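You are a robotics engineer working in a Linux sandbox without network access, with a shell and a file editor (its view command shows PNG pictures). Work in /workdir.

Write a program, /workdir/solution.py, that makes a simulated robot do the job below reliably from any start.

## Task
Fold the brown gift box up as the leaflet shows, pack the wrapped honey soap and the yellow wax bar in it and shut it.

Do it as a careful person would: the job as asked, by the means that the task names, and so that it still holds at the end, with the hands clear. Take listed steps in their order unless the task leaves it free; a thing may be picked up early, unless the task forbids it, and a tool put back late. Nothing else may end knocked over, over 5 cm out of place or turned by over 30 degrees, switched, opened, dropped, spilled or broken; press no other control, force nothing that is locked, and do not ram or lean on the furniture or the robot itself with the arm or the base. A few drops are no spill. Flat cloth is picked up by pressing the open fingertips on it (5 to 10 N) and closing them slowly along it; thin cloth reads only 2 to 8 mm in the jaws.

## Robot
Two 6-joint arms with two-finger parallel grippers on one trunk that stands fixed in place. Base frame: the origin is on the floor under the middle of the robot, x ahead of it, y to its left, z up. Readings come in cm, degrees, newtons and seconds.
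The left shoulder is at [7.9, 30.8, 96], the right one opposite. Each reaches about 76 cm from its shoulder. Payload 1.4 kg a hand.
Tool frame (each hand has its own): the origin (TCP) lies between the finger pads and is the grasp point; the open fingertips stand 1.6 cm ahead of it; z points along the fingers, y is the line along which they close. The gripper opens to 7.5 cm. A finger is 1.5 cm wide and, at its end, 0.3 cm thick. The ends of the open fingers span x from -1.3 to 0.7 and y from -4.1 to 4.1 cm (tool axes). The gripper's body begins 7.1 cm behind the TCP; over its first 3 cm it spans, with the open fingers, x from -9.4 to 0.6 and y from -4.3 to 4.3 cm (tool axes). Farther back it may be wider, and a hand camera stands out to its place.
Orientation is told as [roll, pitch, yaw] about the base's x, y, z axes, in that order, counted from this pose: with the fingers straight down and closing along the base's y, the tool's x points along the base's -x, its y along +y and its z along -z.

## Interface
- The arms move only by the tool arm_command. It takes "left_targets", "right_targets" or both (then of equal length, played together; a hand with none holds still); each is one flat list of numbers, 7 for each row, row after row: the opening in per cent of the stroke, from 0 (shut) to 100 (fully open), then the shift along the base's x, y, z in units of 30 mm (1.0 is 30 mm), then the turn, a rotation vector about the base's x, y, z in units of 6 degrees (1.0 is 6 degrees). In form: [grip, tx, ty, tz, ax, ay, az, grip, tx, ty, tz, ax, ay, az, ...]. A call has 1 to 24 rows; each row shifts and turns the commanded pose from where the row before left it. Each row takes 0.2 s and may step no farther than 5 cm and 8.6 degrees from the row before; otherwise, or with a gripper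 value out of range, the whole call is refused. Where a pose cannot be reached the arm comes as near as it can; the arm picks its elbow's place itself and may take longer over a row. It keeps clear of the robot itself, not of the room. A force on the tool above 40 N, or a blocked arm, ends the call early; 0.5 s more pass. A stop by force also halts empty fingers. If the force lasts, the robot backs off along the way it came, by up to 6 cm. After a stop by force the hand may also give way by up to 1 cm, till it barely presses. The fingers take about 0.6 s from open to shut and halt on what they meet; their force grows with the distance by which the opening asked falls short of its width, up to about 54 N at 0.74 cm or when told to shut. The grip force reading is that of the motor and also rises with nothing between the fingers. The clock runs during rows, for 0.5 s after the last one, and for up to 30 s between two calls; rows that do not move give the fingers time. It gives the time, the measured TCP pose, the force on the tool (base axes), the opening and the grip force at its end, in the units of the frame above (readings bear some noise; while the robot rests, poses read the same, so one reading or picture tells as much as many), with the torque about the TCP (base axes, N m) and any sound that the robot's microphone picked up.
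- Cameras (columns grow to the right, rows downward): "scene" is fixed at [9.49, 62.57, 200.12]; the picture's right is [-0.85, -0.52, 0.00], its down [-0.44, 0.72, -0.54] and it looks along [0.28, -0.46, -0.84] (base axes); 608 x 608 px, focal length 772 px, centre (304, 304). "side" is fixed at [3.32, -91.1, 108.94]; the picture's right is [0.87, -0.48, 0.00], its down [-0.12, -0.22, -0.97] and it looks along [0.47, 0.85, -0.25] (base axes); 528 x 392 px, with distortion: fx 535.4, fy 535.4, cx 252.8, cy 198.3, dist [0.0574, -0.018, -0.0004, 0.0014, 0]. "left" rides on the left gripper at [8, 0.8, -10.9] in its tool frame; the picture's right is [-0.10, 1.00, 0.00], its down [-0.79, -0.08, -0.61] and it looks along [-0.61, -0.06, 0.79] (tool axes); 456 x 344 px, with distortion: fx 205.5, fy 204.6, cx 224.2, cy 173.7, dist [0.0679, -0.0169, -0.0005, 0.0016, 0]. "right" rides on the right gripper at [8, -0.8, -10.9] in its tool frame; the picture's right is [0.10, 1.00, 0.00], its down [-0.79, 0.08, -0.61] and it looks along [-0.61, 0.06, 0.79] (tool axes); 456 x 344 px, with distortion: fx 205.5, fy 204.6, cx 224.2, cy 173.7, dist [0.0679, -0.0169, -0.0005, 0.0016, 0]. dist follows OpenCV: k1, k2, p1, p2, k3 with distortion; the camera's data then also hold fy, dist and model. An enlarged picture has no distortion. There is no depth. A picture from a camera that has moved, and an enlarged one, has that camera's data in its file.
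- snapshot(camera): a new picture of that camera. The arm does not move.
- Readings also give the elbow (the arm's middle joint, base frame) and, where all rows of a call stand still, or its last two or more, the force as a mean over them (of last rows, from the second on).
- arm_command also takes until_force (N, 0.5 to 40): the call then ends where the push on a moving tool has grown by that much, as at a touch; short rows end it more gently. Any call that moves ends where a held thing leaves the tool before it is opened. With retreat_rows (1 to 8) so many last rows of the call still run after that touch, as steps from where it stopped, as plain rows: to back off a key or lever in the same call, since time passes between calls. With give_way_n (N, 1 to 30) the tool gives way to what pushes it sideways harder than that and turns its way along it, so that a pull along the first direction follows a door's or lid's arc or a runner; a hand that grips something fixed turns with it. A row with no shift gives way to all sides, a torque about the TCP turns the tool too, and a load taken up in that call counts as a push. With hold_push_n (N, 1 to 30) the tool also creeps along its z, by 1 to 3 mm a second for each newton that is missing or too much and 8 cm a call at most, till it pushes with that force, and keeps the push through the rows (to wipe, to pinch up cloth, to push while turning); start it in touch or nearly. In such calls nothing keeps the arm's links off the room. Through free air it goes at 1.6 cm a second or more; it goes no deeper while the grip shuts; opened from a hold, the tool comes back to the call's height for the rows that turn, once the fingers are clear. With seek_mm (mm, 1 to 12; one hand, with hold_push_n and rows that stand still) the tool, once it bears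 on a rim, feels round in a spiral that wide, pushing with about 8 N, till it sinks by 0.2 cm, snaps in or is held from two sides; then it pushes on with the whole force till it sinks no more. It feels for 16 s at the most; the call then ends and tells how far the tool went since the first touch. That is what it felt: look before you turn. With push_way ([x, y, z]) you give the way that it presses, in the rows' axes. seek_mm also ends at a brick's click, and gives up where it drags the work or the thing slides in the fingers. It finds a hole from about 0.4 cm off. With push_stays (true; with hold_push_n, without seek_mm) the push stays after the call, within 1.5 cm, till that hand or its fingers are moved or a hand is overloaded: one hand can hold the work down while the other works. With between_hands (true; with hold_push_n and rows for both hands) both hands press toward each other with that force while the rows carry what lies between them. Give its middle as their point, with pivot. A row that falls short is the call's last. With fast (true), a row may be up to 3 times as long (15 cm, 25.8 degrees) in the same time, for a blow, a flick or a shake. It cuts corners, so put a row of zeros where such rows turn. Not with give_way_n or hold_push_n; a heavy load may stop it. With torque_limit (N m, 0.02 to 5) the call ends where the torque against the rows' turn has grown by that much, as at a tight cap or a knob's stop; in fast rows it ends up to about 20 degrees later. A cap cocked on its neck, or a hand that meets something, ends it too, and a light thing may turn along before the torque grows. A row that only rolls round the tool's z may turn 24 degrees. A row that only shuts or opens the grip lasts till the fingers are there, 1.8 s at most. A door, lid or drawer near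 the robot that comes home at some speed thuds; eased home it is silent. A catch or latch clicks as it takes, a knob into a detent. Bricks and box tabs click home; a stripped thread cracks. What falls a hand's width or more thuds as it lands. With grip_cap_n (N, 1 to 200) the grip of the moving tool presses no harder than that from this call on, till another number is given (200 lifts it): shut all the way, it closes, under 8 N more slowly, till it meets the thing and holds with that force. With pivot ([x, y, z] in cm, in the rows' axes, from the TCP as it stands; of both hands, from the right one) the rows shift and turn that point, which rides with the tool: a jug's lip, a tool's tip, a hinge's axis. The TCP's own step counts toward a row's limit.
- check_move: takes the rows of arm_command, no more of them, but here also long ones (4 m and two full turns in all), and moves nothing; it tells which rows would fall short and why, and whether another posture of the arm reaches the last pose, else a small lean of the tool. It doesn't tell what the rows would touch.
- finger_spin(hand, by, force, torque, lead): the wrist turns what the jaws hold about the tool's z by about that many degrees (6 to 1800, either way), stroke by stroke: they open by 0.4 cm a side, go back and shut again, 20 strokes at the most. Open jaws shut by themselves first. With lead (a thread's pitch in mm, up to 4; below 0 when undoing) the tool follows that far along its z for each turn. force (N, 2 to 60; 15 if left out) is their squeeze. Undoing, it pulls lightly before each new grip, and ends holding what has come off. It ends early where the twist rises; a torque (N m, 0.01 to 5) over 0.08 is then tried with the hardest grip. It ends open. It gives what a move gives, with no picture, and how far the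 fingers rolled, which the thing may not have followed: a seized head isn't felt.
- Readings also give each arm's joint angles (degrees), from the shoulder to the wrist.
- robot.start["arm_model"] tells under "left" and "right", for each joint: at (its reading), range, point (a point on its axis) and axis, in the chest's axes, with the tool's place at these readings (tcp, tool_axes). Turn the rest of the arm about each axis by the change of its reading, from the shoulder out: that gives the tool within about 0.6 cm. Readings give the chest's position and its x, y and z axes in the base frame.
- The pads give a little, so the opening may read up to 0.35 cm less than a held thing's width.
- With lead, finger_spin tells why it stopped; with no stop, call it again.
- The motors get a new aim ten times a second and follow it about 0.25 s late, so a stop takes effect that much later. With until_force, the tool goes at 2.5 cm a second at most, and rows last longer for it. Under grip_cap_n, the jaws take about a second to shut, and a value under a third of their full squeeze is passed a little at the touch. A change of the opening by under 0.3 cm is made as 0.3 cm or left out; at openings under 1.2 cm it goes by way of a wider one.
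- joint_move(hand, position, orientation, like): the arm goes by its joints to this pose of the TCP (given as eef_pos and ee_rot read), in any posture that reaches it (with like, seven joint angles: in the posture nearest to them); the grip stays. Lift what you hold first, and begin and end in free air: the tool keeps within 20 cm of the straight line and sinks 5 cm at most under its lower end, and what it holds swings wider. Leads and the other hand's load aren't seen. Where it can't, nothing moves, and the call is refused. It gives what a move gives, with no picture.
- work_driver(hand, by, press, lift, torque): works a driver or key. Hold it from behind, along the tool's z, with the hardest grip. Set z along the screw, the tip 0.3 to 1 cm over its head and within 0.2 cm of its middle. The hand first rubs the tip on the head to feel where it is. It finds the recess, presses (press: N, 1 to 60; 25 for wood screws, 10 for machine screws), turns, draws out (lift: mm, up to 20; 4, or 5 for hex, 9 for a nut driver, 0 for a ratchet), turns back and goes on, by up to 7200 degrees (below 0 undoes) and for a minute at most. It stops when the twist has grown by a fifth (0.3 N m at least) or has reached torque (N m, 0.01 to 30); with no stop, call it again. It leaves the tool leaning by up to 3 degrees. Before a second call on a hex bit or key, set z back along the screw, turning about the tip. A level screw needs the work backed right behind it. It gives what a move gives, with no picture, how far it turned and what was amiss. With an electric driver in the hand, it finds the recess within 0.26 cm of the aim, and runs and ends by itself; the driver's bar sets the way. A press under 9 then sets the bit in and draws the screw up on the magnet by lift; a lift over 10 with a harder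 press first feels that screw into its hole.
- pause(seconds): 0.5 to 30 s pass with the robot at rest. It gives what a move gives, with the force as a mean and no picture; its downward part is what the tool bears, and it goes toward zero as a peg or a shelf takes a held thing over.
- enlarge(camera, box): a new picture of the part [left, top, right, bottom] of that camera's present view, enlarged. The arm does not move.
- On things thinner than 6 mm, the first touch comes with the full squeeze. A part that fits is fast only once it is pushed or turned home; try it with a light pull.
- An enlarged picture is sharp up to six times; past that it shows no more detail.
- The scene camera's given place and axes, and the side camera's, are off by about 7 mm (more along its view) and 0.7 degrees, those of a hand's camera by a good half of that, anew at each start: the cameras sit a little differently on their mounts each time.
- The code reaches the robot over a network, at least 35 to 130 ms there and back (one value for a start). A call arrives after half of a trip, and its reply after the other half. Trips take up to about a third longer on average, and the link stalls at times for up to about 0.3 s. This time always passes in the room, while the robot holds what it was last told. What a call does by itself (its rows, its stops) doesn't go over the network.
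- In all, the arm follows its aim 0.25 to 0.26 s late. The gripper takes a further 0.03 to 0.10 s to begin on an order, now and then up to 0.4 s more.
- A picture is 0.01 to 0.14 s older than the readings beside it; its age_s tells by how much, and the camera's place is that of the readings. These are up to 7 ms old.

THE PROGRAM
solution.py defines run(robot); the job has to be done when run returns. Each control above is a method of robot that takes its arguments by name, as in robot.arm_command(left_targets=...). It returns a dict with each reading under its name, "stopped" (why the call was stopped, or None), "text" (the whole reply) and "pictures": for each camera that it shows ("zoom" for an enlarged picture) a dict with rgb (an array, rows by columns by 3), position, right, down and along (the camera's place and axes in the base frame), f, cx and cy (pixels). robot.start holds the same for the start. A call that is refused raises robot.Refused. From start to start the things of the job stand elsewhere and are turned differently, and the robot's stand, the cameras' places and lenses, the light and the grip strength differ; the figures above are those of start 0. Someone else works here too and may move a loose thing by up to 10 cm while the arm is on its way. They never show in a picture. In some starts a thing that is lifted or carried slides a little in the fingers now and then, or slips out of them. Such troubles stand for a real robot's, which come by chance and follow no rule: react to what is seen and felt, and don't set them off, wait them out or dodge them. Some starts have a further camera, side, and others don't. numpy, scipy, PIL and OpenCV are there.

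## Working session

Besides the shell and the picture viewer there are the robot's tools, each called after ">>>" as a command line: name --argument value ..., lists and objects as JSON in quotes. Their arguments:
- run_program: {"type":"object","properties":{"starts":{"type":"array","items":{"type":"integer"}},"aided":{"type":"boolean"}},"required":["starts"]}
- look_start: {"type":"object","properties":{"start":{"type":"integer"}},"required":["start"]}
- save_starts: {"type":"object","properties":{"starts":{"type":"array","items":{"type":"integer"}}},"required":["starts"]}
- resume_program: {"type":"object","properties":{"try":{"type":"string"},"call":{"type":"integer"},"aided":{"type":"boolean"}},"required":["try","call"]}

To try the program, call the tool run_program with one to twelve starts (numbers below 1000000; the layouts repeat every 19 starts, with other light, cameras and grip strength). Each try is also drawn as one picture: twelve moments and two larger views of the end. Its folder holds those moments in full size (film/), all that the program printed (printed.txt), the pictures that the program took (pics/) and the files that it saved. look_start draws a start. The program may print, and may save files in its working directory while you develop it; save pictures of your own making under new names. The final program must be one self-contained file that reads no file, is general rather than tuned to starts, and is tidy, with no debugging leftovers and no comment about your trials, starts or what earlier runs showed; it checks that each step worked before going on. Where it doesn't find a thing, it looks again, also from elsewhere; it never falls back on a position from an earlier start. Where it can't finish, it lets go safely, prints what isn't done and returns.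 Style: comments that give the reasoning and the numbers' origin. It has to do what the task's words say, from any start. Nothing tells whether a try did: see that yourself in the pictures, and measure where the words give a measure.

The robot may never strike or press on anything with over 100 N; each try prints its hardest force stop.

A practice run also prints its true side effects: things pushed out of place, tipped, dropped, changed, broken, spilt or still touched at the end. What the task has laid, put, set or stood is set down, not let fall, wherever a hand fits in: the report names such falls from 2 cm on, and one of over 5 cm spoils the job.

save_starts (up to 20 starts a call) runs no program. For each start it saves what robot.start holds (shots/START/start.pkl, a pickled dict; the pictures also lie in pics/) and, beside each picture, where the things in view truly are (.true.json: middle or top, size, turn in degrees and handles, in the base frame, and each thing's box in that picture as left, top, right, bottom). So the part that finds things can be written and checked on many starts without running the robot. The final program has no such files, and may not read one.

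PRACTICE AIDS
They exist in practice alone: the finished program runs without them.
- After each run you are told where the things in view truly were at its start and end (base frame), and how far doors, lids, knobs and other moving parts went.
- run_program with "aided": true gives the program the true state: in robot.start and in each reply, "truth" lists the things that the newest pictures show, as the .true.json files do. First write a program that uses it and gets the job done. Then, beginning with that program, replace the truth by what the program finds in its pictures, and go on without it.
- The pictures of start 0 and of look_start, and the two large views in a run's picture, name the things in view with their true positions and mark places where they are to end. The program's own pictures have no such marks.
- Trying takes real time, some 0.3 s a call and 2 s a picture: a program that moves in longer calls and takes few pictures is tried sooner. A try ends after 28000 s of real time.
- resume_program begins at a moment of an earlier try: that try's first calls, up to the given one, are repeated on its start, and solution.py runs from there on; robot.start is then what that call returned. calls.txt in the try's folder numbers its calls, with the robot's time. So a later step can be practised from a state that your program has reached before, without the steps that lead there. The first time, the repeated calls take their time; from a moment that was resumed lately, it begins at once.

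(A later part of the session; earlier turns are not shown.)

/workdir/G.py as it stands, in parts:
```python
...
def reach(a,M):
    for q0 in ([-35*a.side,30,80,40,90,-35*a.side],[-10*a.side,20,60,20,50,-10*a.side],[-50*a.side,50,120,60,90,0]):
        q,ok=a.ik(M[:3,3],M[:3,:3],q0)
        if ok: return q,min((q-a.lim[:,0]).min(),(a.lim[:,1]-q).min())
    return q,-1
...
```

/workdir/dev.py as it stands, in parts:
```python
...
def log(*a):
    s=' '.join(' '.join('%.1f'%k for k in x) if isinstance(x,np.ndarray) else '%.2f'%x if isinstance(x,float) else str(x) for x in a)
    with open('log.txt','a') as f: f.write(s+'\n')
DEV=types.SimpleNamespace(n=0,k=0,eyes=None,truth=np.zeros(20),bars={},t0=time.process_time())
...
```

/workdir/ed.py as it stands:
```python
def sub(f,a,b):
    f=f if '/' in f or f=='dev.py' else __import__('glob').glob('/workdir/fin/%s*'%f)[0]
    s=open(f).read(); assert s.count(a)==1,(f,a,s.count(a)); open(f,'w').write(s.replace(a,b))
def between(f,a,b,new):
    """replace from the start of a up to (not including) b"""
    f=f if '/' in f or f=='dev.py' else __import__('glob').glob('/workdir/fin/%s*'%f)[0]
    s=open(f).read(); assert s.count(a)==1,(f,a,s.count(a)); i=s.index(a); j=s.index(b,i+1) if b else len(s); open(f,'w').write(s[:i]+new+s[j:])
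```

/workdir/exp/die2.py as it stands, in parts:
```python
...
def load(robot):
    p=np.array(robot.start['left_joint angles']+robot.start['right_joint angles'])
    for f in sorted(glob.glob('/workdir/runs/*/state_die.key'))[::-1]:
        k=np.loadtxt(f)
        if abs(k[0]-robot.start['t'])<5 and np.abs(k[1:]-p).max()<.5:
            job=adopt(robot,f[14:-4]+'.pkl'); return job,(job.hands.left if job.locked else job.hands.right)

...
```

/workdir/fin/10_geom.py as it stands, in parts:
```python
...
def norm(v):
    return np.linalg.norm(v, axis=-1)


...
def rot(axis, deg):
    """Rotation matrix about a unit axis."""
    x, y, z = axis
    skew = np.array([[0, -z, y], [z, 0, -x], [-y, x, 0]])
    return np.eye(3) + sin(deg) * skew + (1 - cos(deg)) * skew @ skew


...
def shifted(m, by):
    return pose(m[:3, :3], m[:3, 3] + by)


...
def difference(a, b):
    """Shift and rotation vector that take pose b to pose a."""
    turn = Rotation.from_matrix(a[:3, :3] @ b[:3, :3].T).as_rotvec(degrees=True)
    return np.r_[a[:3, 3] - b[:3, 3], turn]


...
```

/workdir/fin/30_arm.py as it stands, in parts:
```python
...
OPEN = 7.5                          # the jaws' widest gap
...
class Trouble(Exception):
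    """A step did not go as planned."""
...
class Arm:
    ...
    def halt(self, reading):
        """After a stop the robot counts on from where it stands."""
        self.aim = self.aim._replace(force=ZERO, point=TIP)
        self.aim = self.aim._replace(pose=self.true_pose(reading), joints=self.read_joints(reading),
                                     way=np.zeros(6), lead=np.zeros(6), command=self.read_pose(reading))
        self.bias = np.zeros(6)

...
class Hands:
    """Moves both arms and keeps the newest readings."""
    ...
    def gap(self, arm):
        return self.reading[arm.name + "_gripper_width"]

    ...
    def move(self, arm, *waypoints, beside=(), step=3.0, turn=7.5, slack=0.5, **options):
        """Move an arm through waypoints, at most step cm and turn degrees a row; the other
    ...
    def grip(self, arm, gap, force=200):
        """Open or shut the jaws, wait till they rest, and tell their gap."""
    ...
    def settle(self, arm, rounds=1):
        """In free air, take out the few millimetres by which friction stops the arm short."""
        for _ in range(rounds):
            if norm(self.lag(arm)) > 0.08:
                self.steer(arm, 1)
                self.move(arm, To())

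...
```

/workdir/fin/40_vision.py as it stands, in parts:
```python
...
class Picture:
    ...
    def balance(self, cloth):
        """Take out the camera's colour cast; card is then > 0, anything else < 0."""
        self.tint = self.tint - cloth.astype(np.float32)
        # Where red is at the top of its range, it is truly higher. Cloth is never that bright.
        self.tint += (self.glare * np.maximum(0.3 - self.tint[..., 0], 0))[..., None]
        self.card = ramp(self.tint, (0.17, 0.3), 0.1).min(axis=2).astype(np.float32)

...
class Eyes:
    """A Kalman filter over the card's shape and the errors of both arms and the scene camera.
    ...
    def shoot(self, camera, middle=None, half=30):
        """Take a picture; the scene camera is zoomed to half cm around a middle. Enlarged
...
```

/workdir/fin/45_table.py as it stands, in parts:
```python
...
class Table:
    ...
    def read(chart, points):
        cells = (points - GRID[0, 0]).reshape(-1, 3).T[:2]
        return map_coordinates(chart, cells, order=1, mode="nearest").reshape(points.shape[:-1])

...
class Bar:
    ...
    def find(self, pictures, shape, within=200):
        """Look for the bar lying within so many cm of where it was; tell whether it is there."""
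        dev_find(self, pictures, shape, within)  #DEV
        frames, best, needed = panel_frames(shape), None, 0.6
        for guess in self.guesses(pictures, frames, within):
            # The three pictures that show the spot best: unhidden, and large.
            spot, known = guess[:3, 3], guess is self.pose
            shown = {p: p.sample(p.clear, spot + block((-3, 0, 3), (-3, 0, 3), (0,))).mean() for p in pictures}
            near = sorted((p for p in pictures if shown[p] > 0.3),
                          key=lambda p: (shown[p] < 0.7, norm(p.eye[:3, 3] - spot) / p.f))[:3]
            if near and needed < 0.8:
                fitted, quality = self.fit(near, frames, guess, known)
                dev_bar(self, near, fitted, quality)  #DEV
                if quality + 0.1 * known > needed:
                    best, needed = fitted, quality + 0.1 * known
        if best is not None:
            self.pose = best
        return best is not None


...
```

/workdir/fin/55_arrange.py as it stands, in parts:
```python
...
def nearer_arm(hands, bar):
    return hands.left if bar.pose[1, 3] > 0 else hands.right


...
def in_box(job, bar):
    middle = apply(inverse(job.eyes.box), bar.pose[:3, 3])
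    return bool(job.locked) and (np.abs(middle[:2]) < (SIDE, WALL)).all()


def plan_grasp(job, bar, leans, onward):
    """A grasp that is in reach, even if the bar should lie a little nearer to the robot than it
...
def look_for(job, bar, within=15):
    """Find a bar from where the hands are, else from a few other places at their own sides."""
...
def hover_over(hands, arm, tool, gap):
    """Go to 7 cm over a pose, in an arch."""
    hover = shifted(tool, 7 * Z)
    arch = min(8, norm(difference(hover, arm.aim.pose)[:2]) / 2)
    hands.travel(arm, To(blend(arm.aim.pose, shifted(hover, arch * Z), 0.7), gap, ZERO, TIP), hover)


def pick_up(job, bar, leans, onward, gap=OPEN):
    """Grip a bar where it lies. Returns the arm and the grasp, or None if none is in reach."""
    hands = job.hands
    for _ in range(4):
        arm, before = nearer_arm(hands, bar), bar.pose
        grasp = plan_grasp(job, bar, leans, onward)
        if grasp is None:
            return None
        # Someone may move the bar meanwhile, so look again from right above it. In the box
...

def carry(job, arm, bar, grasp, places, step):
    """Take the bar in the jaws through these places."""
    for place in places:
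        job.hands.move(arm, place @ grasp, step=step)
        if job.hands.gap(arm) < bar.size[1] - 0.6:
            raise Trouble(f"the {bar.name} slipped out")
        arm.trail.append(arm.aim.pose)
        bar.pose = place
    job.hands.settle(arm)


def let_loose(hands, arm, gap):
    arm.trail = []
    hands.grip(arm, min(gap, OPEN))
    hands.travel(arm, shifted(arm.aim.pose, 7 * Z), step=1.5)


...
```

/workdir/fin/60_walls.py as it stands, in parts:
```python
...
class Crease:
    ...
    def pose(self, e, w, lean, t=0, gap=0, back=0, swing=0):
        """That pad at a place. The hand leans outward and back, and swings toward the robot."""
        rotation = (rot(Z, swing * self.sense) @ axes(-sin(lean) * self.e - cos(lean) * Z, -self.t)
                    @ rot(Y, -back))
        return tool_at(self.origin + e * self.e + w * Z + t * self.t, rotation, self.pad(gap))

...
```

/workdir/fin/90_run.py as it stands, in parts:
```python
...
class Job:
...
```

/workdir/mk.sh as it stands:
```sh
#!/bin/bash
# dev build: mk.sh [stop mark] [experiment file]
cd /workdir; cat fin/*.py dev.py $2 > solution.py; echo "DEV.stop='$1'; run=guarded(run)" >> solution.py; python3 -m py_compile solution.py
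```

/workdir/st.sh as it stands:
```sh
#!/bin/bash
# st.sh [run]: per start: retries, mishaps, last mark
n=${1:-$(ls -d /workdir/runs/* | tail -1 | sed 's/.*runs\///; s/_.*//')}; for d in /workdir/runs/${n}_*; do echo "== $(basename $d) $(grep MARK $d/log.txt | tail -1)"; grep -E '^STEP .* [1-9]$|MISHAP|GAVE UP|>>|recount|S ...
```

View /workdir/pics/sheet.png

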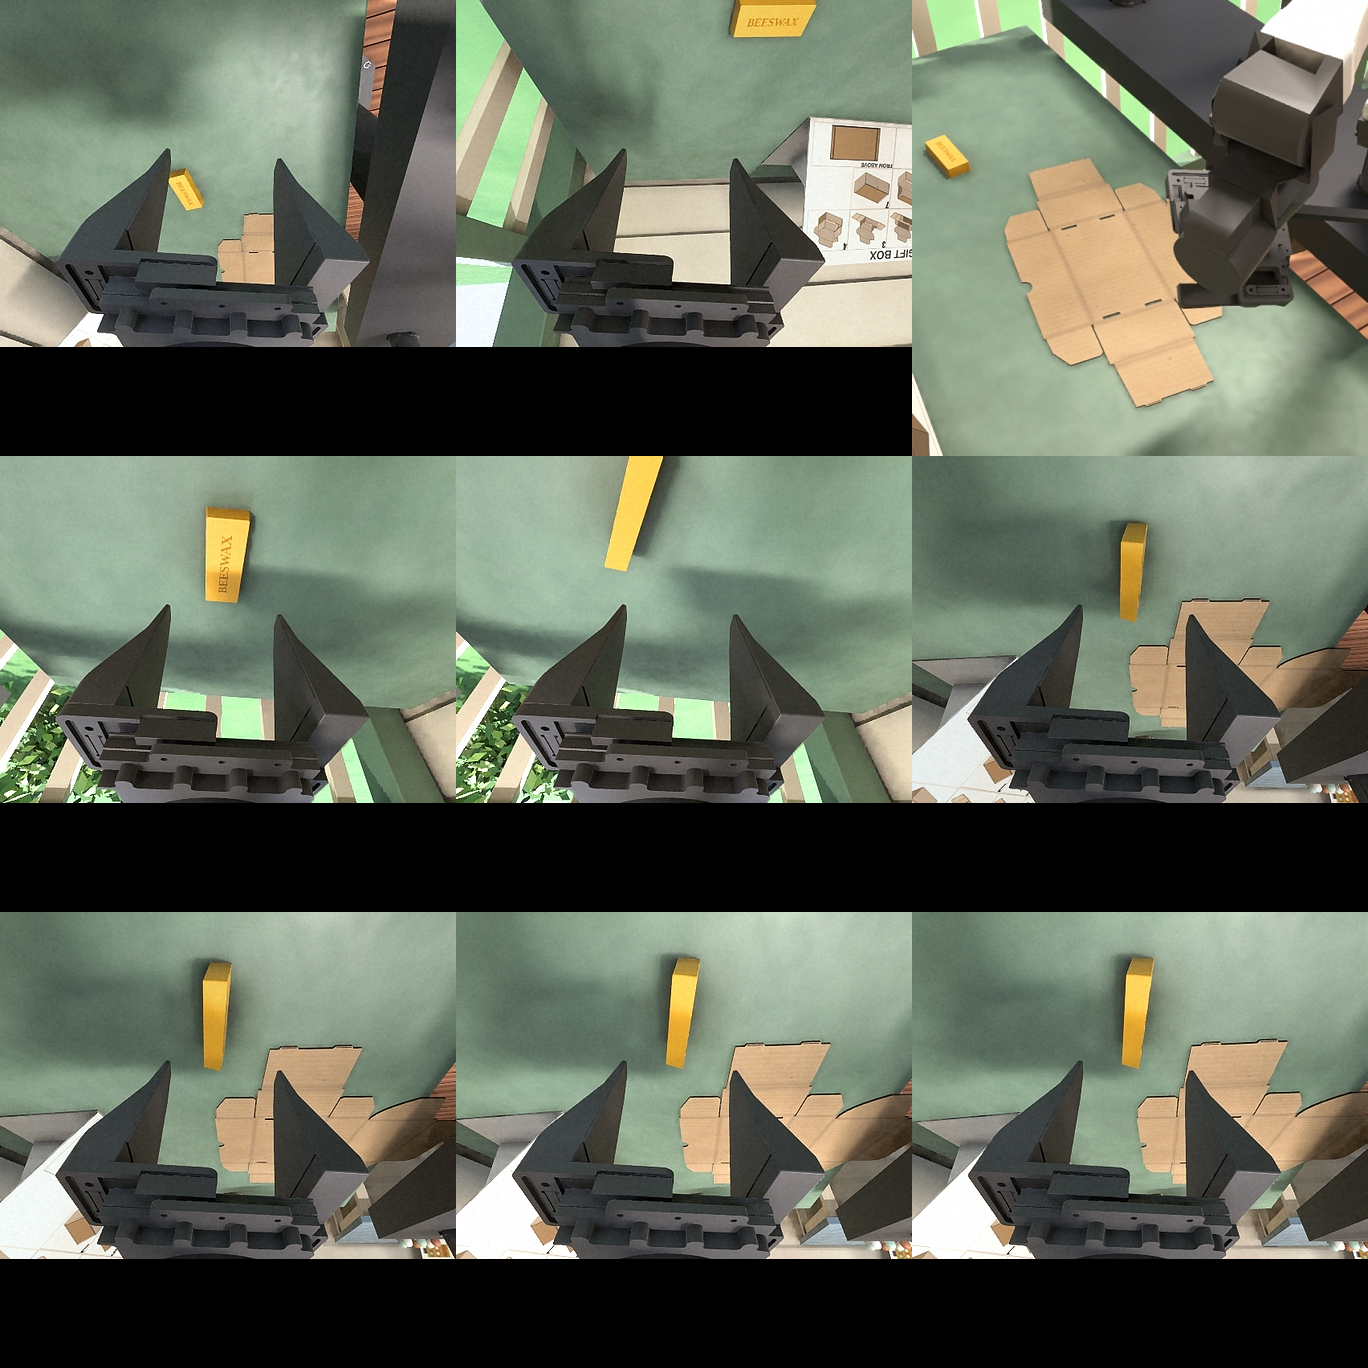

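```bash
cd /workdir && cat > solution.py <<'EOF'
def run(robot):
    print({k:v for k,v in robot.start.items() if k in ('t','right_eef_pos','right_ee_rot','right_gripper_width','right_contact_force','stopped')})
    for c in ('right','scene'):
        r=robot.snapshot(camera=c)
        print([(t['name'],t['centre'],t['yaw'],t['tilt']) for t in r.get('truth',[]) if t['name'][0]=='y'])
EOF
grep -n "" runs/125_start373/calls.txt | sed -n 52,68p | cut -d: -f2 | tr '\n' ';'
```

```text
52 59.6 s check_move;53 59.7 s check_move;54 63.6 s arm_command;55 63.6 s enlarge;56 63.7 s check_move;57 64.7 s arm_command;58 64.7 s enlarge;59 64.9 s check_move;60 70.3 s arm_command;61 71.0 s arm_command;62 71.2 s enlarge;63 72.2 s arm_command;64 73.4 s arm_command;65 74.1 s arm_command;66 75.5 s arm_command;67 76.2 s arm_command;68 79.8 s arm_command;
```

>>> resume_program --try "126_start1000" --call 60 --aided true

```text
start 1000: the program ran to its end; ended at 69 s after 2 calls; force stops 0; side effects: gate wax is still touched; picture: runs/127_start1000/film.png
truly, at the start (base frame, cm): brown gift box middle [36.1, 12.3, 74.1], turned 79.0 degrees; wrapped honey soap middle [51.8, 46.3, 75.0], turned 100.0 degrees; brown gift box inside top [35.7, 12.4, 74.3], turned 79.0 degrees; yellow wax bar middle [45.2, -20.5, 74.8], turned 93.0 degrees; brown gift box left inner wall middle [32.3, -6.7, 74.1], turned to 0.0 degrees (shut 90.0, open 0.0); brown gift box left wall top middle [33.0, -3.3, 74.1], turned to 0.0 degrees (shut 90.0, open 0.0); brown gift box left back ear middle [25.6, 2.8, 74.1], turned to 0.0 degrees (shut 90.0, open 0.0); brown gift box left outer wall middle [33.7, 0.1, 74.1], turned to -0.0 degrees (shut 90.0, open 0.0); brown gift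 box left lid wing middle [17.4, 5.3, 74.1], turned to 0.0 degrees (shut 90.0, open 0.0); brown gift box left front ear middle [42.1, -0.5, 74.1], turned to -0.0 degrees (shut 90.0, open 0.0); brown gift box back wall middle [27.7, 14.0, 74.1], turned to -0.0 degrees (shut 90.0, open 0.0); brown gift box lid middle [19.5, 15.6, 74.1], turned to -0.0 degrees (shut 90.0, open 0.0); brown gift box front wall middle [44.5, 10.7, 74.1], turned to 0.0 degrees (shut 90.0, open 0.0); brown gift box tuck flap middle [11.6, 17.2, 74.1], turned to -0.0 degrees (shut 90.0, open 0.0); brown gift box right back ear middle [30.1, 25.1, 74.1], turned to 0.0 degrees (shut 90.0, open 0.0); brown gift box right lid wing middle [21.5, 26.0, 74.1], turned to 0.0 degrees (shut 90.0, open 0.0)
truly, at the end (base frame, cm): brown gift box middle [36.1, 12.3, 74.1], turned 79.0 degrees; wrapped honey soap middle [51.8, 46.3, 75.0], turned 100.0 degrees; brown gift box inside top [35.7, 12.4, 74.3], turned 79.0 degrees; yellow wax bar middle [39.6, -16.6, 74.8], turned 106.0 degrees; brown gift box left inner wall middle [32.3, -6.7, 74.1], turned to 0.0 degrees (shut 90.0, open 0.0); brown gift box left front ear middle [42.1, -0.5, 74.1], turned to -0.0 degrees (shut 90.0, open 0.0); brown gift box left wall top middle [33.0, -3.3, 74.1], turned to 0.0 degrees (shut 90.0, open 0.0); brown gift box right inner wall middle [39.9, 31.4, 74.1], turned to 0.0 degrees (shut 90.0, open 0.0); brown gift box right wall top middle [39.2, 28.0, 74.1], turned to 0.0 degrees (shut 90.0, open 0.0); brown gift box right back ear middle [30.1, 25.1, 74.1], turned to 0.0 degrees (shut 90.0, open 0.0); brown gift box left outer wall middle [33.7, 0.1, 74.1], turned to -0.0 degrees (shut 90.0, open 0.0); brown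 gift box right outer wall middle [38.6, 24.6, 74.1], turned to -0.0 degrees (shut 90.0, open 0.0); brown gift box right lid wing middle [21.5, 26.0, 74.1], turned to 0.0 degrees (shut 90.0, open 0.0); brown gift box right front ear middle [46.6, 21.9, 74.1], turned to -0.0 degrees (shut 90.0, open 0.0); brown gift box left back ear middle [25.6, 2.8, 74.1], turned to 0.0 degrees (shut 90.0, open 0.0); brown gift box front wall middle [44.5, 10.7, 74.1], turned to 0.0 degrees (shut 90.0, open 0.0)
truly, parts that move: brown gift box left inner wall turns from 90 (shut) to 0 (open) degrees: 0 at the start, 0 to 0 on the way, 0 at the end; brown gift box left wall top turns from 90 (shut) to 0 (open) degrees: 0 at the start, 0 to 0 on the way, 0 at the end; brown gift box left back ear turns from 90 (shut) to 0 (open) degrees: 0 at the start, 0 to 0 on the way, 0 at the end; brown gift box left outer wall turns from 90 (shut) to 0 (open) degrees: -0 at the start, -0 to -0 on the way, -0 at the end; brown gift box left lid wing turns from 90 (shut) to 0 (open) degrees: 0 at the start, 0 to 0 on the way, 0 at the end; brown gift box left front ear turns from 90 (shut) to 0 (open) degrees: -0 at the start, -0 to -0 on the way, -0 at the end; brown gift box back wall turns from 90 (shut) to 0 (open) degrees: -0 at the start, -0 to -0 on the way, -0 at the end; brown gift box lid turns from 90 (shut) to 0 (open) degrees: -0 at the start, -0 to -0 on the way, -0 at the end
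{'stopped': None, 't': 69.1, 'right_eef_pos': [45.27, -19.9, 77.18], 'right_ee_rot': [-0.8, -12.5, -85.4], 'right_contact_force': [0.6, 1.4, 11.1], 'right_gripper_width': 7.49}
[('yellow wax bar', [39.6, -16.6, 74.8], 106.0, 0)]
[('yellow wax bar', [39.6, -16.6, 74.8], 106.0, 0)]
```

```bash
cd /workdir && python3 - <<'EOF'
from ed import *
s=open('fin/55_arrange.py').read()
a=s.index('def pick_up('); b=s.index('def carry(')
new='''def has_moved(bar, before):
    moved = difference(bar.pose, before)
    return norm(moved[:3]) > 1.5 or norm(moved[3:]) > 12


def go_down(job, arm, bar, grasp, wary):
    """Lower the open hand round a bar. Someone may move that at any time, and a finger that
    comes down on it would stand it up. So look just over its top, and again before gripping."""
    for height, step in ((2.5, 1.5), (0, 0.8)):
        job.hands.move(arm, shifted(bar.pose @ grasp, height * Z), step=step)
        job.hands.settle(arm)
        seen = copy(bar)
        if wary and (not seen.find([job.eyes.shoot(arm.name)], job.eyes.shape, within=3)
                     or has_moved(seen, bar.pose)):
            log("GONE", bar.name, height)  #DEV
            return False
    return True


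def tip_over(job, arm, bar):
    """Lay a bar flat that stands on its narrow side between the jaws: one finger pushes it away
    from the box, 0.75 cm under its top, till it is well past its balance."""
    across = bar.pose[:3, 1] * np.sign(bar.pose[:3, 1] @ (bar.pose - job.eyes.box)[:3, 3])
    top = shifted(arm.aim.pose, (bar.size[1] - 1.5) * Z)
    log("TIP", bar.name)  #DEV
    job.hands.grip(arm, OPEN)
    job.hands.move(arm, top, shifted(top, 5.5 * across), step=0.8)
    bar.pose = shifted(bar.pose, bar.size[1:].mean() * across)


def pick_up(job, bar, leans, onward, gap=OPEN):
    """Grip a bar where it lies. Returns the arm and the grasp, or None if none is in reach."""
    hands, doubts = job.hands, 0
    for _ in range(7):
        arm, before, inside = nearer_arm(hands, bar), bar.pose, in_box(job, bar)
        grasp = plan_grasp(job, bar, leans, onward)
        if grasp is None:
            return None
        # In the box, the bar can't be seen well from right above, but it can't go far either.
        hover_over(hands, arm, bar.pose @ grasp, gap)
        if not inside:
            look_for(job, bar)
        if has_moved(bar, before):
            continue
        hover_over(hands, arm, bar.pose @ grasp, gap)       # glare may have made it look from elsewhere
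        # A bar that is missed from close by time and again is only hard to see from there.
        if not go_down(job, arm, bar, grasp, wary=not inside and doubts < 2):
            doubts += 1
        elif abs(hands.grip(arm, 0, 20) - bar.size[1]) < 0.6:
            arm.trail = [arm.aim.pose]
            return arm, grasp
        elif abs(hands.gap(arm) - bar.size[2]) < 0.5 and not inside:
            tip_over(job, arm, bar)
        let_loose(hands, arm, gap)
        if inside:
            break
        look_for(job, bar)
    raise Trouble(f"the {bar.name} could not be gripped")


'''
open('fin/55_arrange.py','w').write(s[:a]+new+s[b:])
sub('45','''        if best is not None:
            self.pose = best
        return best is not None
''','''        if best is not None:    # its two ends are alike
            self.pose = best @ pose(rot(Z, 180 * (self.pose is not None and best[:, 0] @ self.pose[:, 0] < 0)))
        return best is not None
''')
EOF
sed -i "s/MISHAP|GAVE UP|/MISHAP|GAVE UP|GONE|^TIP|/" st.sh
cat > exp_tip.py <<'EOF'
_go_down=go_down
def go_down(job,arm,bar,grasp,wary):
    DEV.gd=getattr(DEV,'gd',0)+1
    return _go_down(job,arm,bar,grasp,wary and DEV.gd>1)
EOF
./mk.sh A exp_tip.py
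```

```text
(no output)
```

>>> run_program --starts '[1000]' --aided true

```text
start 1000: the program ran to its end; ended at 196 s after 170 calls; force stops 0; side effects: none; picture: runs/128_start1000/film.png
truly, at the start (base frame, cm): brown gift box middle [36.1, 12.3, 74.1], turned 79.0 degrees; wrapped honey soap middle [51.8, 46.3, 75.0], turned 100.0 degrees; brown gift box inside top [35.7, 12.4, 74.3], turned 79.0 degrees; yellow wax bar middle [45.2, -20.5, 74.8], turned 93.0 degrees; brown gift box left inner wall middle [32.3, -6.7, 74.1], turned to 0.0 degrees (shut 90.0, open 0.0); brown gift box left wall top middle [33.0, -3.3, 74.1], turned to 0.0 degrees (shut 90.0, open 0.0); brown gift box left back ear middle [25.6, 2.8, 74.1], turned to 0.0 degrees (shut 90.0, open 0.0); brown gift box left outer wall middle [33.7, 0.1, 74.1], turned to -0.0 degrees (shut 90.0, open 0.0); brown gift box left lid wing middle [17.4, 5.3, 74.1], turned to 0.0 degrees (shut 90.0, open 0.0); brown gift box left front ear middle [42.1, -0.5, 74.1], turned to -0.0 degrees (shut 90.0, open 0.0); brown gift box back wall middle [27.7, 14.0, 74.1], turned to -0.0 degrees (shut 90.0, open 0.0); brown gift box lid middle [19.5, 15.6, 74.1], turned to -0.0 degrees (shut 90.0, open 0.0); brown gift box front wall middle [44.5, 10.7, 74.1], turned to 0.0 degrees (shut 90.0, open 0.0); brown gift box tuck flap middle [11.6, 17.2, 74.1], turned to -0.0 degrees (shut 90.0, open 0.0); brown gift box right back ear middle [30.1, 25.1, 74.1], turned to 0.0 degrees (shut 90.0, open 0.0); brown gift box right lid wing middle [21.5, 26.0, 74.1], turned to 0.0 degrees (shut 90.0, open 0.0)
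truly, at the end (base frame, cm): brown gift box middle [32.9, -0.2, 74.2], turned 6.0 degrees; wrapped honey soap middle [51.8, 46.3, 75.0], turned 100.0 degrees; brown gift box inside top [32.8, 0.2, 74.3], turned 6.0 degrees; yellow wax bar middle [40.1, -38.7, 74.8], turned 180.0 degrees; brown gift box tuck flap middle [30.3, 24.6, 74.1], turned to -0.0 degrees (shut 90.0, open 0.0); brown gift box lid middle [31.1, 16.7, 74.2], turned to 0.0 degrees (shut 90.0, open 0.0); brown gift box right lid wing middle [41.6, 17.7, 74.2], turned to 0.2 degrees (shut 90.0, open 0.0); brown gift box left lid wing middle [20.7, 15.6, 74.2], turned to 0.4 degrees (shut 90.0, open 0.0); brown gift box front wall middle [33.7, -8.7, 74.2], turned to 0.0 degrees (shut 90.0, open 0.0); brown gift box back wall middle [32.0, 8.3, 74.2], turned to -0.0 degrees (shut 90.0, open 0.0); brown gift box right back ear middle [43.3, 9.3, 74.2], turned to 0.2 degrees (shut 90.0, open 0.0); brown gift box left front ear middle [22.4, -9.7, 74.2], turned to 0.2 degrees (shut 90.0, open 0.0); brown gift box right front ear middle [45.0, -7.4, 74.2], turned to 0.2 degrees (shut 90.0, open 0.0); brown gift box left back ear middle [20.7, 7.0, 74.2], turned to 0.3 degrees (shut 90.0, open 0.0); brown gift box right outer wall middle [45.3, 1.1, 74.2], turned to 0.0 degrees (shut 90.0, open 0.0); brown gift box left outer wall middle [20.4, -1.5, 74.2], turned to 0.0 degrees (shut 90.0, open 0.0)
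truly, parts that move: brown gift box left inner wall turns from 90 (shut) to 0 (open) degrees: 0 at the start, 0 to 0 on the way, -0 at the end; brown gift box left wall top turns from 90 (shut) to 0 (open) degrees: 0 at the start, 0 to 0.4 on the way, 0.2 at the end; brown gift box left back ear turns from 90 (shut) to 0 (open) degrees: 0 at the start, 0 to 0.3 on the way, 0.3 at the end; brown gift box left outer wall turns from 90 (shut) to 0 (open) degrees: -0 at the start, -0 to -0 on the way, 0 at the end; brown gift box left lid wing turns from 90 (shut) to 0 (open) degrees: 0 at the start, 0 to 0.4 on the way, 0.4 at the end; brown gift box left front ear turns from 90 (shut) to 0 (open) degrees: -0 at the start, -0 to 0.2 on the way, 0.2 at the end; brown gift box back wall turns from 90 (shut) to 0 (open) degrees: -0 at the start, -0 to -0 on the way, -0 at the end; brown gift box lid turns from 90 (shut) to 0 (open) degrees: -0 at the start, -0 to -0 on the way, 0 at the end
```

```bash
cd /workdir && grep -v "^fit\|^stroke" runs/128_start1000/log.txt | cut -c1-170 | head -50
```

```text
STEP lay the blank out 0
tips left -0.2 -0.9 0.7 -1.3 1.20
tips right -0.0 -0.3 1.7 -0.9 3.10
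bar27 c51 soap ssl q0.97 at 52.1 46.5 1.0 100 (err 0.3 0.2 0.0 0)
bar29 c51 wax  rsr q1.00 at 45.5 -20.5 0.8 92 (err 0.2 0.0 0.0 -1)
places 33.0 0.0 5.00 38.0 0.0
bar31 c55 wax  r q1.00 at 45.3 -20.5 0.8 93 (err 0.1 0.0 0.0 0)
bar33 c64 wax  r q0.77 at 48.1 -16.4 0.8 94 (err 0.2 -2.2 0.0 -0)
bar35 c67 wax  r q0.99 at 48.2 -14.1 0.8 96 (err 0.3 0.1 0.0 2)
bar37 c70 wax  r q1.00 at 48.1 -14.1 0.8 95 (err 0.2 0.1 0.0 1)
bar39 c74 wax  r q0.98 at 48.1 -14.0 0.8 93 (err 0.2 0.2 0.0 -1)
bar41 c77 wax  r q0.97 at 48.2 -13.8 0.8 96 (err 0.3 0.4 0.0 2)
bar43 c90 wax  r q1.00 at 40.0 -38.9 0.8 179 (err -0.1 -0.2 0.0 -1)
tips left -0.5 0.0 0.7 -0.4 1.36
tips right -0.4 -0.0 0.8 -0.5 1.73
MARK A call 170 t 195.50 cpu 10 MB 280
END calls 170 cpu 10 MB 280
```

>>> save_starts --starts '[1000]'

```text
shots/1000: start.pkl, pics/000_scene.true.json, pics/000_right.true.json, pics/000_left.true.json, pics/000_side.true.json
```

```bash
cd /workdir && cat > exp_tip.py <<'EOF'
def fresh(job,robot):
    now=robot.start; robot.start=pickle.load(open('/workdir/shots/1000/start.pkl','rb'))
    job.hands=Hands(robot); job.eyes=Eyes(job.hands); DEV.eyes=job.eyes
    job.table=job.first_place=job.place=job.swept=None; job.bars=[]; job.laid_in={}; job.locked=[]
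    job.hands.reading=now
    for a in job.hands.arms: a.halt(now); a.stopped=True
Job.__init__=fresh
EOF
./mk.sh A exp_tip.py
```

```text
(no output)
```

>>> resume_program --try "126_start1000" --call 63 --aided true

```text
start 1000: the program ran to its end; ended at 272 s after 171 calls; force stops 0; side effects: none; picture: runs/130_start1000/film.png
truly, at the start (base frame, cm): brown gift box middle [36.1, 12.3, 74.1], turned 79.0 degrees; wrapped honey soap middle [51.8, 46.3, 75.0], turned 100.0 degrees; brown gift box inside top [35.7, 12.4, 74.3], turned 79.0 degrees; yellow wax bar middle [45.2, -20.5, 74.8], turned 93.0 degrees; brown gift box left inner wall middle [32.3, -6.7, 74.1], turned to 0.0 degrees (shut 90.0, open 0.0); brown gift box left wall top middle [33.0, -3.3, 74.1], turned to 0.0 degrees (shut 90.0, open 0.0); brown gift box left back ear middle [25.6, 2.8, 74.1], turned to 0.0 degrees (shut 90.0, open 0.0); brown gift box left outer wall middle [33.7, 0.1, 74.1], turned to -0.0 degrees (shut 90.0, open 0.0); brown gift box left lid wing middle [17.4, 5.3, 74.1], turned to 0.0 degrees (shut 90.0, open 0.0); brown gift box left front ear middle [42.1, -0.5, 74.1], turned to -0.0 degrees (shut 90.0, open 0.0); brown gift box back wall middle [27.7, 14.0, 74.1], turned to -0.0 degrees (shut 90.0, open 0.0); brown gift box lid middle [19.5, 15.6, 74.1], turned to -0.0 degrees (shut 90.0, open 0.0); brown gift box front wall middle [44.5, 10.7, 74.1], turned to 0.0 degrees (shut 90.0, open 0.0); brown gift box tuck flap middle [11.6, 17.2, 74.1], turned to -0.0 degrees (shut 90.0, open 0.0); brown gift box right back ear middle [30.1, 25.1, 74.1], turned to 0.0 degrees (shut 90.0, open 0.0); brown gift box right lid wing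 middle [21.5, 26.0, 74.1], turned to 0.0 degrees (shut 90.0, open 0.0)
truly, at the end (base frame, cm): brown gift box middle [33.1, 0.0, 74.2], turned 4.0 degrees; wrapped honey soap middle [51.8, 46.3, 75.0], turned 100.0 degrees; brown gift box inside top [33.1, 0.4, 74.3], turned 4.0 degrees; yellow wax bar middle [39.7, -38.7, 74.8], turned -1.0 degrees; brown gift box tuck flap middle [31.2, 24.9, 74.1], turned to 0.0 degrees (shut 90.0, open 0.0); brown gift box lid middle [31.8, 16.9, 74.2], turned to -0.0 degrees (shut 90.0, open 0.0); brown gift box right lid wing middle [42.3, 17.7, 74.2], turned to 0.1 degrees (shut 90.0, open 0.0); brown gift box left lid wing middle [21.3, 16.1, 74.2], turned to 0.2 degrees (shut 90.0, open 0.0); brown gift box back wall middle [32.4, 8.5, 74.2], turned to 0.0 degrees (shut 90.0, open 0.0); brown gift box front wall middle [33.8, -8.5, 74.2], turned to -0.0 degrees (shut 90.0, open 0.0); brown gift box right back ear middle [43.8, 9.2, 74.2], turned to 0.1 degrees (shut 90.0, open 0.0); brown gift box left front ear middle [22.4, -9.3, 74.2], turned to 0.1 degrees (shut 90.0, open 0.0); brown gift box right front ear middle [45.1, -7.6, 74.2], turned to 0.0 degrees (shut 90.0, open 0.0); brown gift box left back ear middle [21.1, 7.5, 74.2], turned to 0.2 degrees (shut 90.0, open 0.0); brown gift box right outer wall middle [45.6, 0.9, 74.2], turned to 0.0 degrees (shut 90.0, open 0.0); brown gift box left outer wall middle [20.6, -1.0, 74.2], turned to 0.0 degrees (shut 90.0, open 0.0)
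truly, parts that move: brown gift box left inner wall turns from 90 (shut) to 0 (open) degrees: 0 at the start, 0 to 0 on the way, -0 at the end; brown gift box left wall top turns from 90 (shut) to 0 (open) degrees: 0 at the start, 0 to 0.4 on the way, 0.3 at the end; brown gift box left back ear turns from 90 (shut) to 0 (open) degrees: 0 at the start, 0 to 0.2 on the way, 0.2 at the end; brown gift box left outer wall turns from 90 (shut) to 0 (open) degrees: -0 at the start, -0 to -0 on the way, 0 at the end; brown gift box left lid wing turns from 90 (shut) to 0 (open) degrees: 0 at the start, 0 to 0.2 on the way, 0.2 at the end; brown gift box left front ear turns from 90 (shut) to 0 (open) degrees: -0 at the start, -0 to 0.1 on the way, 0.1 at the end; brown gift box back wall turns from 90 (shut) to 0 (open) degrees: -0 at the start, -0 to -0 on the way, 0 at the end; brown gift box lid turns from 90 (shut) to 0 (open) degrees: -0 at the start, -0 to -0 on the way, -0 at the end
```

```bash
cd /workdir && grep -v "^fit\|^stroke" runs/129_start1000/log.txt | cut -c1-170 | head -50
```

```text
grep: runs/129_start1000/log.txt: No such file or directory
```

```bash
cd /workdir && grep -v "^fit\|^stroke" runs/130_start1000/log.txt | cut -c1-170 | head -50
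```

```text
STEP lay the blank out 0
recount right True -0.1 -0.1 -0.3
tips left -0.2 -0.3 1.0 -0.8 1.21
tips right -0.1 -0.2 1.9 -0.8 3.69
bar27 c51 soap ssl q0.97 at 52.1 46.6 1.0 100 (err 0.3 0.4 0.0 0)
bar29 c51 wax  rrr q0.90 at 41.4 -15.9 0.8 70 (err 0.5 0.1 -0.9 -3 tilt 95)
places 33.0 0.0 5.00 38.0 0.0
bar31 c55 wax  r q0.66 at 41.6 -15.4 0.8 70 (err 0.7 0.6 -0.9 -3 tilt 95)
bar32 c55 wax  r q0.60 at 41.0 -15.1 0.8 70 (err 0.1 0.9 -0.9 -3 tilt 95)
bar33 c55 wax  r q0.62 at 41.0 -15.2 0.8 68 (err 0.1 0.8 -0.9 -5 tilt 95)
bar34 c55 wax  r q0.00 at 25.1 -25.9 0.8 -47 (err -15.8 -9.9 -0.9 60 tilt 95)
bar36 c59 wax  r q0.62 at 41.2 -14.9 0.8 70 (err 0.3 1.1 -0.9 -3 tilt 95)
bar37 c59 wax  r q0.59 at 41.9 -15.1 0.8 70 (err 1.0 0.9 -0.9 -3 tilt 95)
bar38 c59 wax  r q0.62 at 41.4 -15.4 0.8 70 (err 0.5 0.6 -0.9 -3 tilt 95)
bar40 c61 wax  r q0.60 at 41.2 -15.0 0.8 70 (err 0.3 1.0 -0.9 -3 tilt 95)
bar41 c61 wax  r q0.62 at 41.7 -14.6 0.8 82 (err 0.8 1.4 -0.9 9 tilt 95)
bar42 c61 wax  r q0.65 at 40.9 -15.4 0.8 72 (err -0.0 0.6 -0.9 -1 tilt 95)
TIP wax bar
bar44 c68 wax  r q0.99 at 43.7 -17.2 0.8 70 (err 0.2 -0.2 0.0 0 tilt 180)
bar46 c71 wax  r q1.00 at 43.8 -17.0 0.8 70 (err 0.3 0.0 0.0 0 tilt 180)
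bar48 c75 wax  r q1.00 at 43.6 -17.1 0.8 70 (err 0.1 -0.1 0.0 0 tilt 180)
bar50 c78 wax  r q1.00 at 43.7 -16.8 0.8 71 (err 0.2 0.2 0.0 1 tilt 180)
bar52 c91 wax  r q1.00 at 40.0 -39.0 0.8 -1 (err 0.2 -0.3 0.0 -0 tilt 180)
tips left -0.5 0.0 0.7 -0.4 1.44
tips right -0.7 0.1 1.0 -0.4 2.73
MARK A call 171 t 271.80 cpu 10 MB 280
END calls 171 cpu 10 MB 280
```

```bash
cd /workdir && ./mk.sh
```

```text
(no output)
```

>>> run_program --starts '[386,387,388,389,390,391,392,393,394,395]' --aided true

```text
start 386: the program ran to its end; ended at 1147 s after 702 calls; force stops 0; side effects: none; picture: runs/131_start386/film.png
truly, at the start (base frame, cm): brown gift box middle [39.5, 9.1, 74.1], turned -88.0 degrees; wrapped honey soap middle [51.4, 29.1, 75.0], turned -164.0 degrees; brown gift box inside top [39.9, 9.1, 74.3], turned -88.0 degrees; yellow wax bar middle [60.0, -10.8, 74.8], turned -43.0 degrees; brown gift box left inner wall middle [38.9, 28.5, 74.1], turned to 0.0 degrees (shut 90.0, open 0.0); brown gift box left wall top middle [39.0, 25.1, 74.1], turned to 0.0 degrees (shut 90.0, open 0.0); brown gift box left front ear middle [30.7, 20.2, 74.1], turned to -0.0 degrees (shut 90.0, open 0.0); brown gift box left outer wall middle [39.1, 21.6, 74.1], turned to -0.0 degrees (shut 90.0, open 0.0); brown gift box right inner wall middle [40.0, -10.3, 74.1], turned to 0.0 degrees (shut 90.0, open 0.0)
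truly, at the end (base frame, cm): brown gift box middle [37.9, 0.2, 74.1], turned -89.0 degrees; wrapped honey soap middle [38.5, 2.9, 75.3], turned -178.0 degrees; brown gift box inside top [38.3, 0.2, 74.3], turned -89.0 degrees; yellow wax bar middle [38.8, -3.3, 75.1], turned 2.0 degrees; brown gift box left wall top middle [37.7, 9.2, 80.5], turned to 82.4 degrees (shut 90.0, open 0.0); brown gift box right wall top middle [38.1, -8.8, 80.5], turned to 83.0 degrees (shut 90.0, open 0.0); brown gift box left outer wall middle [37.7, 9.6, 77.3], turned to 89.6 degrees (shut 90.0, open 0.0); brown gift box left front ear middle [34.6, 9.2, 77.2], turned to 89.5 degrees (shut 90.0, open 0.0); brown gift box right outer wall middle [38.1, -9.1, 77.3], turned to 89.6 degrees (shut 90.0, open 0.0); brown gift box left inner wall middle [37.7, 8.9, 77.4], turned to 96.9 degrees (shut 90.0, open 0.0); brown gift box left back ear middle [40.6, 9.3, 77.1], turned to 89.5 degrees (shut 90.0, open 0.0); brown gift box right inner wall middle [38.1, -8.4, 77.4], turned to 96.3 degrees (shut 90.0, open 0.0); brown gift box left lid wing middle [37.8, 7.9, 78.0], turned to 102.2 degrees (shut 90.0, open 0.0); brown gift box right back ear middle [41.1, -8.7, 77.1], turned to 89.5 degrees (shut 90.0, open 0.0); brown gift box right lid wing middle [38.2, -7.6, 77.9], turned to 100.4 degrees (shut 90.0, open 0.0); brown gift box lid middle [37.9, 0.2, 80.2], turned to 91.4 degrees (shut 90.0, open 0.0)
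truly, parts that move: brown gift box left inner wall turns from 90 (shut) to 0 (open) degrees: 0 at the start, -0.1 to 110.5 on the way, 96.9 at the end; brown gift box left wall top turns from 90 (shut) to 0 (open) degrees: 0 at the start, 0 to 99.4 on the way, 82.4 at the end; brown gift box left front ear turns from 90 (shut) to 0 (open) degrees: -0 at the start, -9.7 to 148.3 on the way, 89.5 at the end; brown gift box left outer wall turns from 90 (shut) to 0 (open) degrees: -0 at the start, -0 to 90.4 on the way, 89.6 at the end; brown gift box right inner wall turns from 90 (shut) to 0 (open) degrees: 0 at the start, 0 to 110.2 on the way, 96.3 at the end; brown gift box left back ear turns from 90 (shut) to 0 (open) degrees: 0 at the start, -21.9 to 141.3 on the way, 89.5 at the end; brown gift box left lid wing turns from 90 (shut) to 0 (open) degrees: 0 at the start, 0 to 170.5 on the way, 102.2 at the end; brown gift box front wall turns from 90 (shut) to 0 (open) degrees: 0 at the start, 0 to 139.6 on the way, 89.2 at the end
The box is folded, packed and shut.

start 387: the program ran to its end; ended at 1105 s after 675 calls; force stops 0; side effects: none; picture: runs/131_start387/film.png
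truly, at the start (base frame, cm): brown gift box middle [45.3, 1.1, 74.1], turned -137.0 degrees; wrapped honey soap middle [45.3, 24.6, 75.0], turned 4.0 degrees; brown gift box inside top [45.6, 0.8, 74.3], turned -137.0 degrees; yellow wax bar middle [41.9, -31.4, 74.8], turned 127.0 degrees; brown gift box front wall middle [39.5, 7.3, 74.1], turned to 0.0 degrees (shut 90.0, open 0.0); brown gift box left front ear middle [47.8, 15.0, 74.1], turned to -0.0 degrees (shut 90.0, open 0.0); brown gift box right front ear middle [31.3, -0.6, 74.1], turned to -0.0 degrees (shut 90.0, open 0.0); brown gift box left outer wall middle [54.4, 9.7, 74.1], turned to -0.0 degrees (shut 90.0, open 0.0); brown gift box left wall top middle [56.9, 12.1, 74.1], turned to 0.0 degrees (shut 90.0, open 0.0); brown gift box right outer wall middle [36.2, -7.5, 74.1], turned to -0.0 degrees (shut 90.0, open 0.0); brown gift box left inner wall middle [59.4, 14.4, 74.1], turned to 0.0 degrees (shut 90.0, open 0.0); brown gift box right wall top middle [33.7, -9.9, 74.1], turned to 0.0 degrees (shut 90.0, open 0.0); brown gift box back wall middle [51.2, -5.1, 74.1], turned to -0.0 degrees (shut 90.0, open 0.0); brown gift box left back ear middle [59.4, 2.8, 74.1], turned to 0.0 degrees (shut 90.0, open 0.0); brown gift box right inner wall middle [31.2, -12.2, 74.1], turned to 0.0 degrees (shut 90.0, open 0.0); brown gift box right back ear middle [42.8, -12.8, 74.1], turned to 0.0 degrees (shut 90.0, open 0.0)
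truly, at the end (base frame, cm): brown gift box middle [36.1, 0.1, 74.1], turned -91.0 degrees; wrapped honey soap middle [36.7, 3.0, 75.3], turned -1.0 degrees; brown gift box inside top [36.5, 0.1, 74.3], turned -91.0 degrees; yellow wax bar middle [36.8, -3.2, 75.1], turned 178.0 degrees; brown gift box left wall top middle [36.2, 9.2, 80.5], turned to 81.7 degrees (shut 90.0, open 0.0); brown gift box right wall top middle [36.0, -8.9, 80.5], turned to 83.4 degrees (shut 90.0, open 0.0); brown gift box left outer wall middle [36.2, 9.5, 77.3], turned to 89.6 degrees (shut 90.0, open 0.0); brown gift box left front ear middle [33.1, 9.2, 77.2], turned to 89.5 degrees (shut 90.0, open 0.0); brown gift box left inner wall middle [36.2, 8.8, 77.5], turned to 97.5 degrees (shut 90.0, open 0.0); brown gift box right outer wall middle [36.0, -9.2, 77.3], turned to 89.6 degrees (shut 90.0, open 0.0); brown gift box left back ear middle [39.1, 9.1, 77.1], turned to 89.5 degrees (shut 90.0, open 0.0); brown gift box right front ear middle [33.0, -8.8, 77.2], turned to 89.5 degrees (shut 90.0, open 0.0); brown gift box left lid wing middle [36.3, 7.9, 77.9], turned to 100.4 degrees (shut 90.0, open 0.0); brown gift box right inner wall middle [36.0, -8.5, 77.4], turned to 95.9 degrees (shut 90.0, open 0.0); brown gift box right back ear middle [39.0, -8.9, 77.1], turned to 89.5 degrees (shut 90.0, open 0.0); brown gift box right lid wing middle [36.1, -7.7, 77.9], turned to 99.9 degrees (shut 90.0, open 0.0)
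truly, parts that move: brown gift box front wall turns from 90 (shut) to 0 (open) degrees: 0 at the start, 0 to 138.2 on the way, 89.3 at the end; brown gift box left front ear turns from 90 (shut) to 0 (open) degrees: -0 at the start, -6.7 to 147.2 on the way, 89.5 at the end; brown gift box right front ear turns from 90 (shut) to 0 (open) degrees: -0 at the start, -6.7 to 149.3 on the way, 89.5 at the end; brown gift box left outer wall turns from 90 (shut) to 0 (open) degrees: -0 at the start, -0 to 90.4 on the way, 89.6 at the end; brown gift box left wall top turns from 90 (shut) to 0 (open) degrees: 0 at the start, -0.6 to 99.3 on the way, 81.7 at the end; brown gift box right outer wall turns from 90 (shut) to 0 (open) degrees: -0 at the start, -0.6 to 90.4 on the way, 89.6 at the end; brown gift box left inner wall turns from 90 (shut) to 0 (open) degrees: 0 at the start, -0.5 to 110.2 on the way, 97.5 at the end; brown gift box right wall top turns from 90 (shut) to 0 (open) degrees: 0 at the start, -0.1 to 98.5 on the way, 83.4 at the end
The box is folded, packed and shut.

start 388: the program ran to its end; ended at 1047 s after 632 calls; force stops 0; side effects: none; picture: runs/131_start388/film.png
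truly, at the start (base frame, cm): brown gift box middle [35.2, 5.3, 74.1], turned 145.0 degrees; wrapped honey soap middle [23.9, 24.6, 75.0], turned 136.0 degrees; brown gift box inside top [35.0, 5.0, 74.3], turned 145.0 degrees; yellow wax bar middle [34.9, -36.4, 74.8], turned 172.0 degrees; brown gift box left lid wing middle [34.3, -14.6, 74.1], turned to 0.0 degrees (shut 90.0, open 0.0); brown gift box lid middle [25.6, -8.6, 74.1], turned to -0.0 degrees (shut 90.0, open 0.0); brown gift box right outer wall middle [24.9, 12.4, 74.1], turned to -0.0 degrees (shut 90.0, open 0.0); brown gift box tuck flap middle [21.1, -15.3, 74.1], turned to -0.0 degrees (shut 90.0, open 0.0); brown gift box right wall top middle [22.0, 14.4, 74.1], turned to -0.0 degrees (shut 90.0, open 0.0); brown gift box left back ear middle [39.8, -8.1, 74.1], turned to 0.0 degrees (shut 90.0, open 0.0); brown gift box right inner wall middle [19.2, 16.3, 74.1], turned to 0.0 degrees (shut 90.0, open 0.0); brown gift box right back ear middle [21.1, 4.8, 74.1], turned to 0.0 degrees (shut 90.0, open 0.0); brown gift box back wall middle [30.4, -1.7, 74.1], turned to -0.0 degrees (shut 90.0, open 0.0); brown gift box right front ear middle [30.6, 18.7, 74.1], turned to -0.0 degrees (shut 90.0, open 0.0); brown gift box right lid wing middle [16.9, -2.7, 74.1], turned to 0.0 degrees (shut 90.0, open 0.0); brown gift box front wall middle [40.0, 12.3, 74.1], turned to 0.0 degrees (shut 90.0, open 0.0)
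truly, at the end (base frame, cm): brown gift box middle [37.9, 0.0, 74.1], turned -91.0 degrees; wrapped honey soap middle [38.6, 2.9, 75.3], turned 179.0 degrees; brown gift box inside top [38.3, 0.0, 74.3], turned -91.0 degrees; yellow wax bar middle [38.5, -3.6, 75.1], turned 178.0 degrees; brown gift box left wall top middle [38.1, 9.0, 80.5], turned to 82.4 degrees (shut 90.0, open 0.0); brown gift box right wall top middle [37.7, -9.0, 80.5], turned to 82.3 degrees (shut 90.0, open 0.0); brown gift box left outer wall middle [38.1, 9.4, 77.3], turned to 89.6 degrees (shut 90.0, open 0.0); brown gift box left front ear middle [35.0, 9.1, 77.2], turned to 89.5 degrees (shut 90.0, open 0.0); brown gift box left inner wall middle [38.1, 8.7, 77.4], turned to 96.9 degrees (shut 90.0, open 0.0); brown gift box right outer wall middle [37.7, -9.3, 77.3], turned to 89.6 degrees (shut 90.0, open 0.0); brown gift box right front ear middle [34.6, -8.9, 77.2], turned to 89.5 degrees (shut 90.0, open 0.0); brown gift box left back ear middle [41.0, 9.0, 77.1], turned to 89.5 degrees (shut 90.0, open 0.0); brown gift box left lid wing middle [38.2, 7.9, 77.9], turned to 99.1 degrees (shut 90.0, open 0.0); brown gift box right inner wall middle [37.7, -8.6, 77.4], turned to 97.0 degrees (shut 90.0, open 0.0); brown gift box right back ear middle [40.6, -9.1, 77.1], turned to 89.5 degrees (shut 90.0, open 0.0); brown gift box right lid wing middle [37.8, -7.7, 77.9], turned to 101.5 degrees (shut 90.0, open 0.0)
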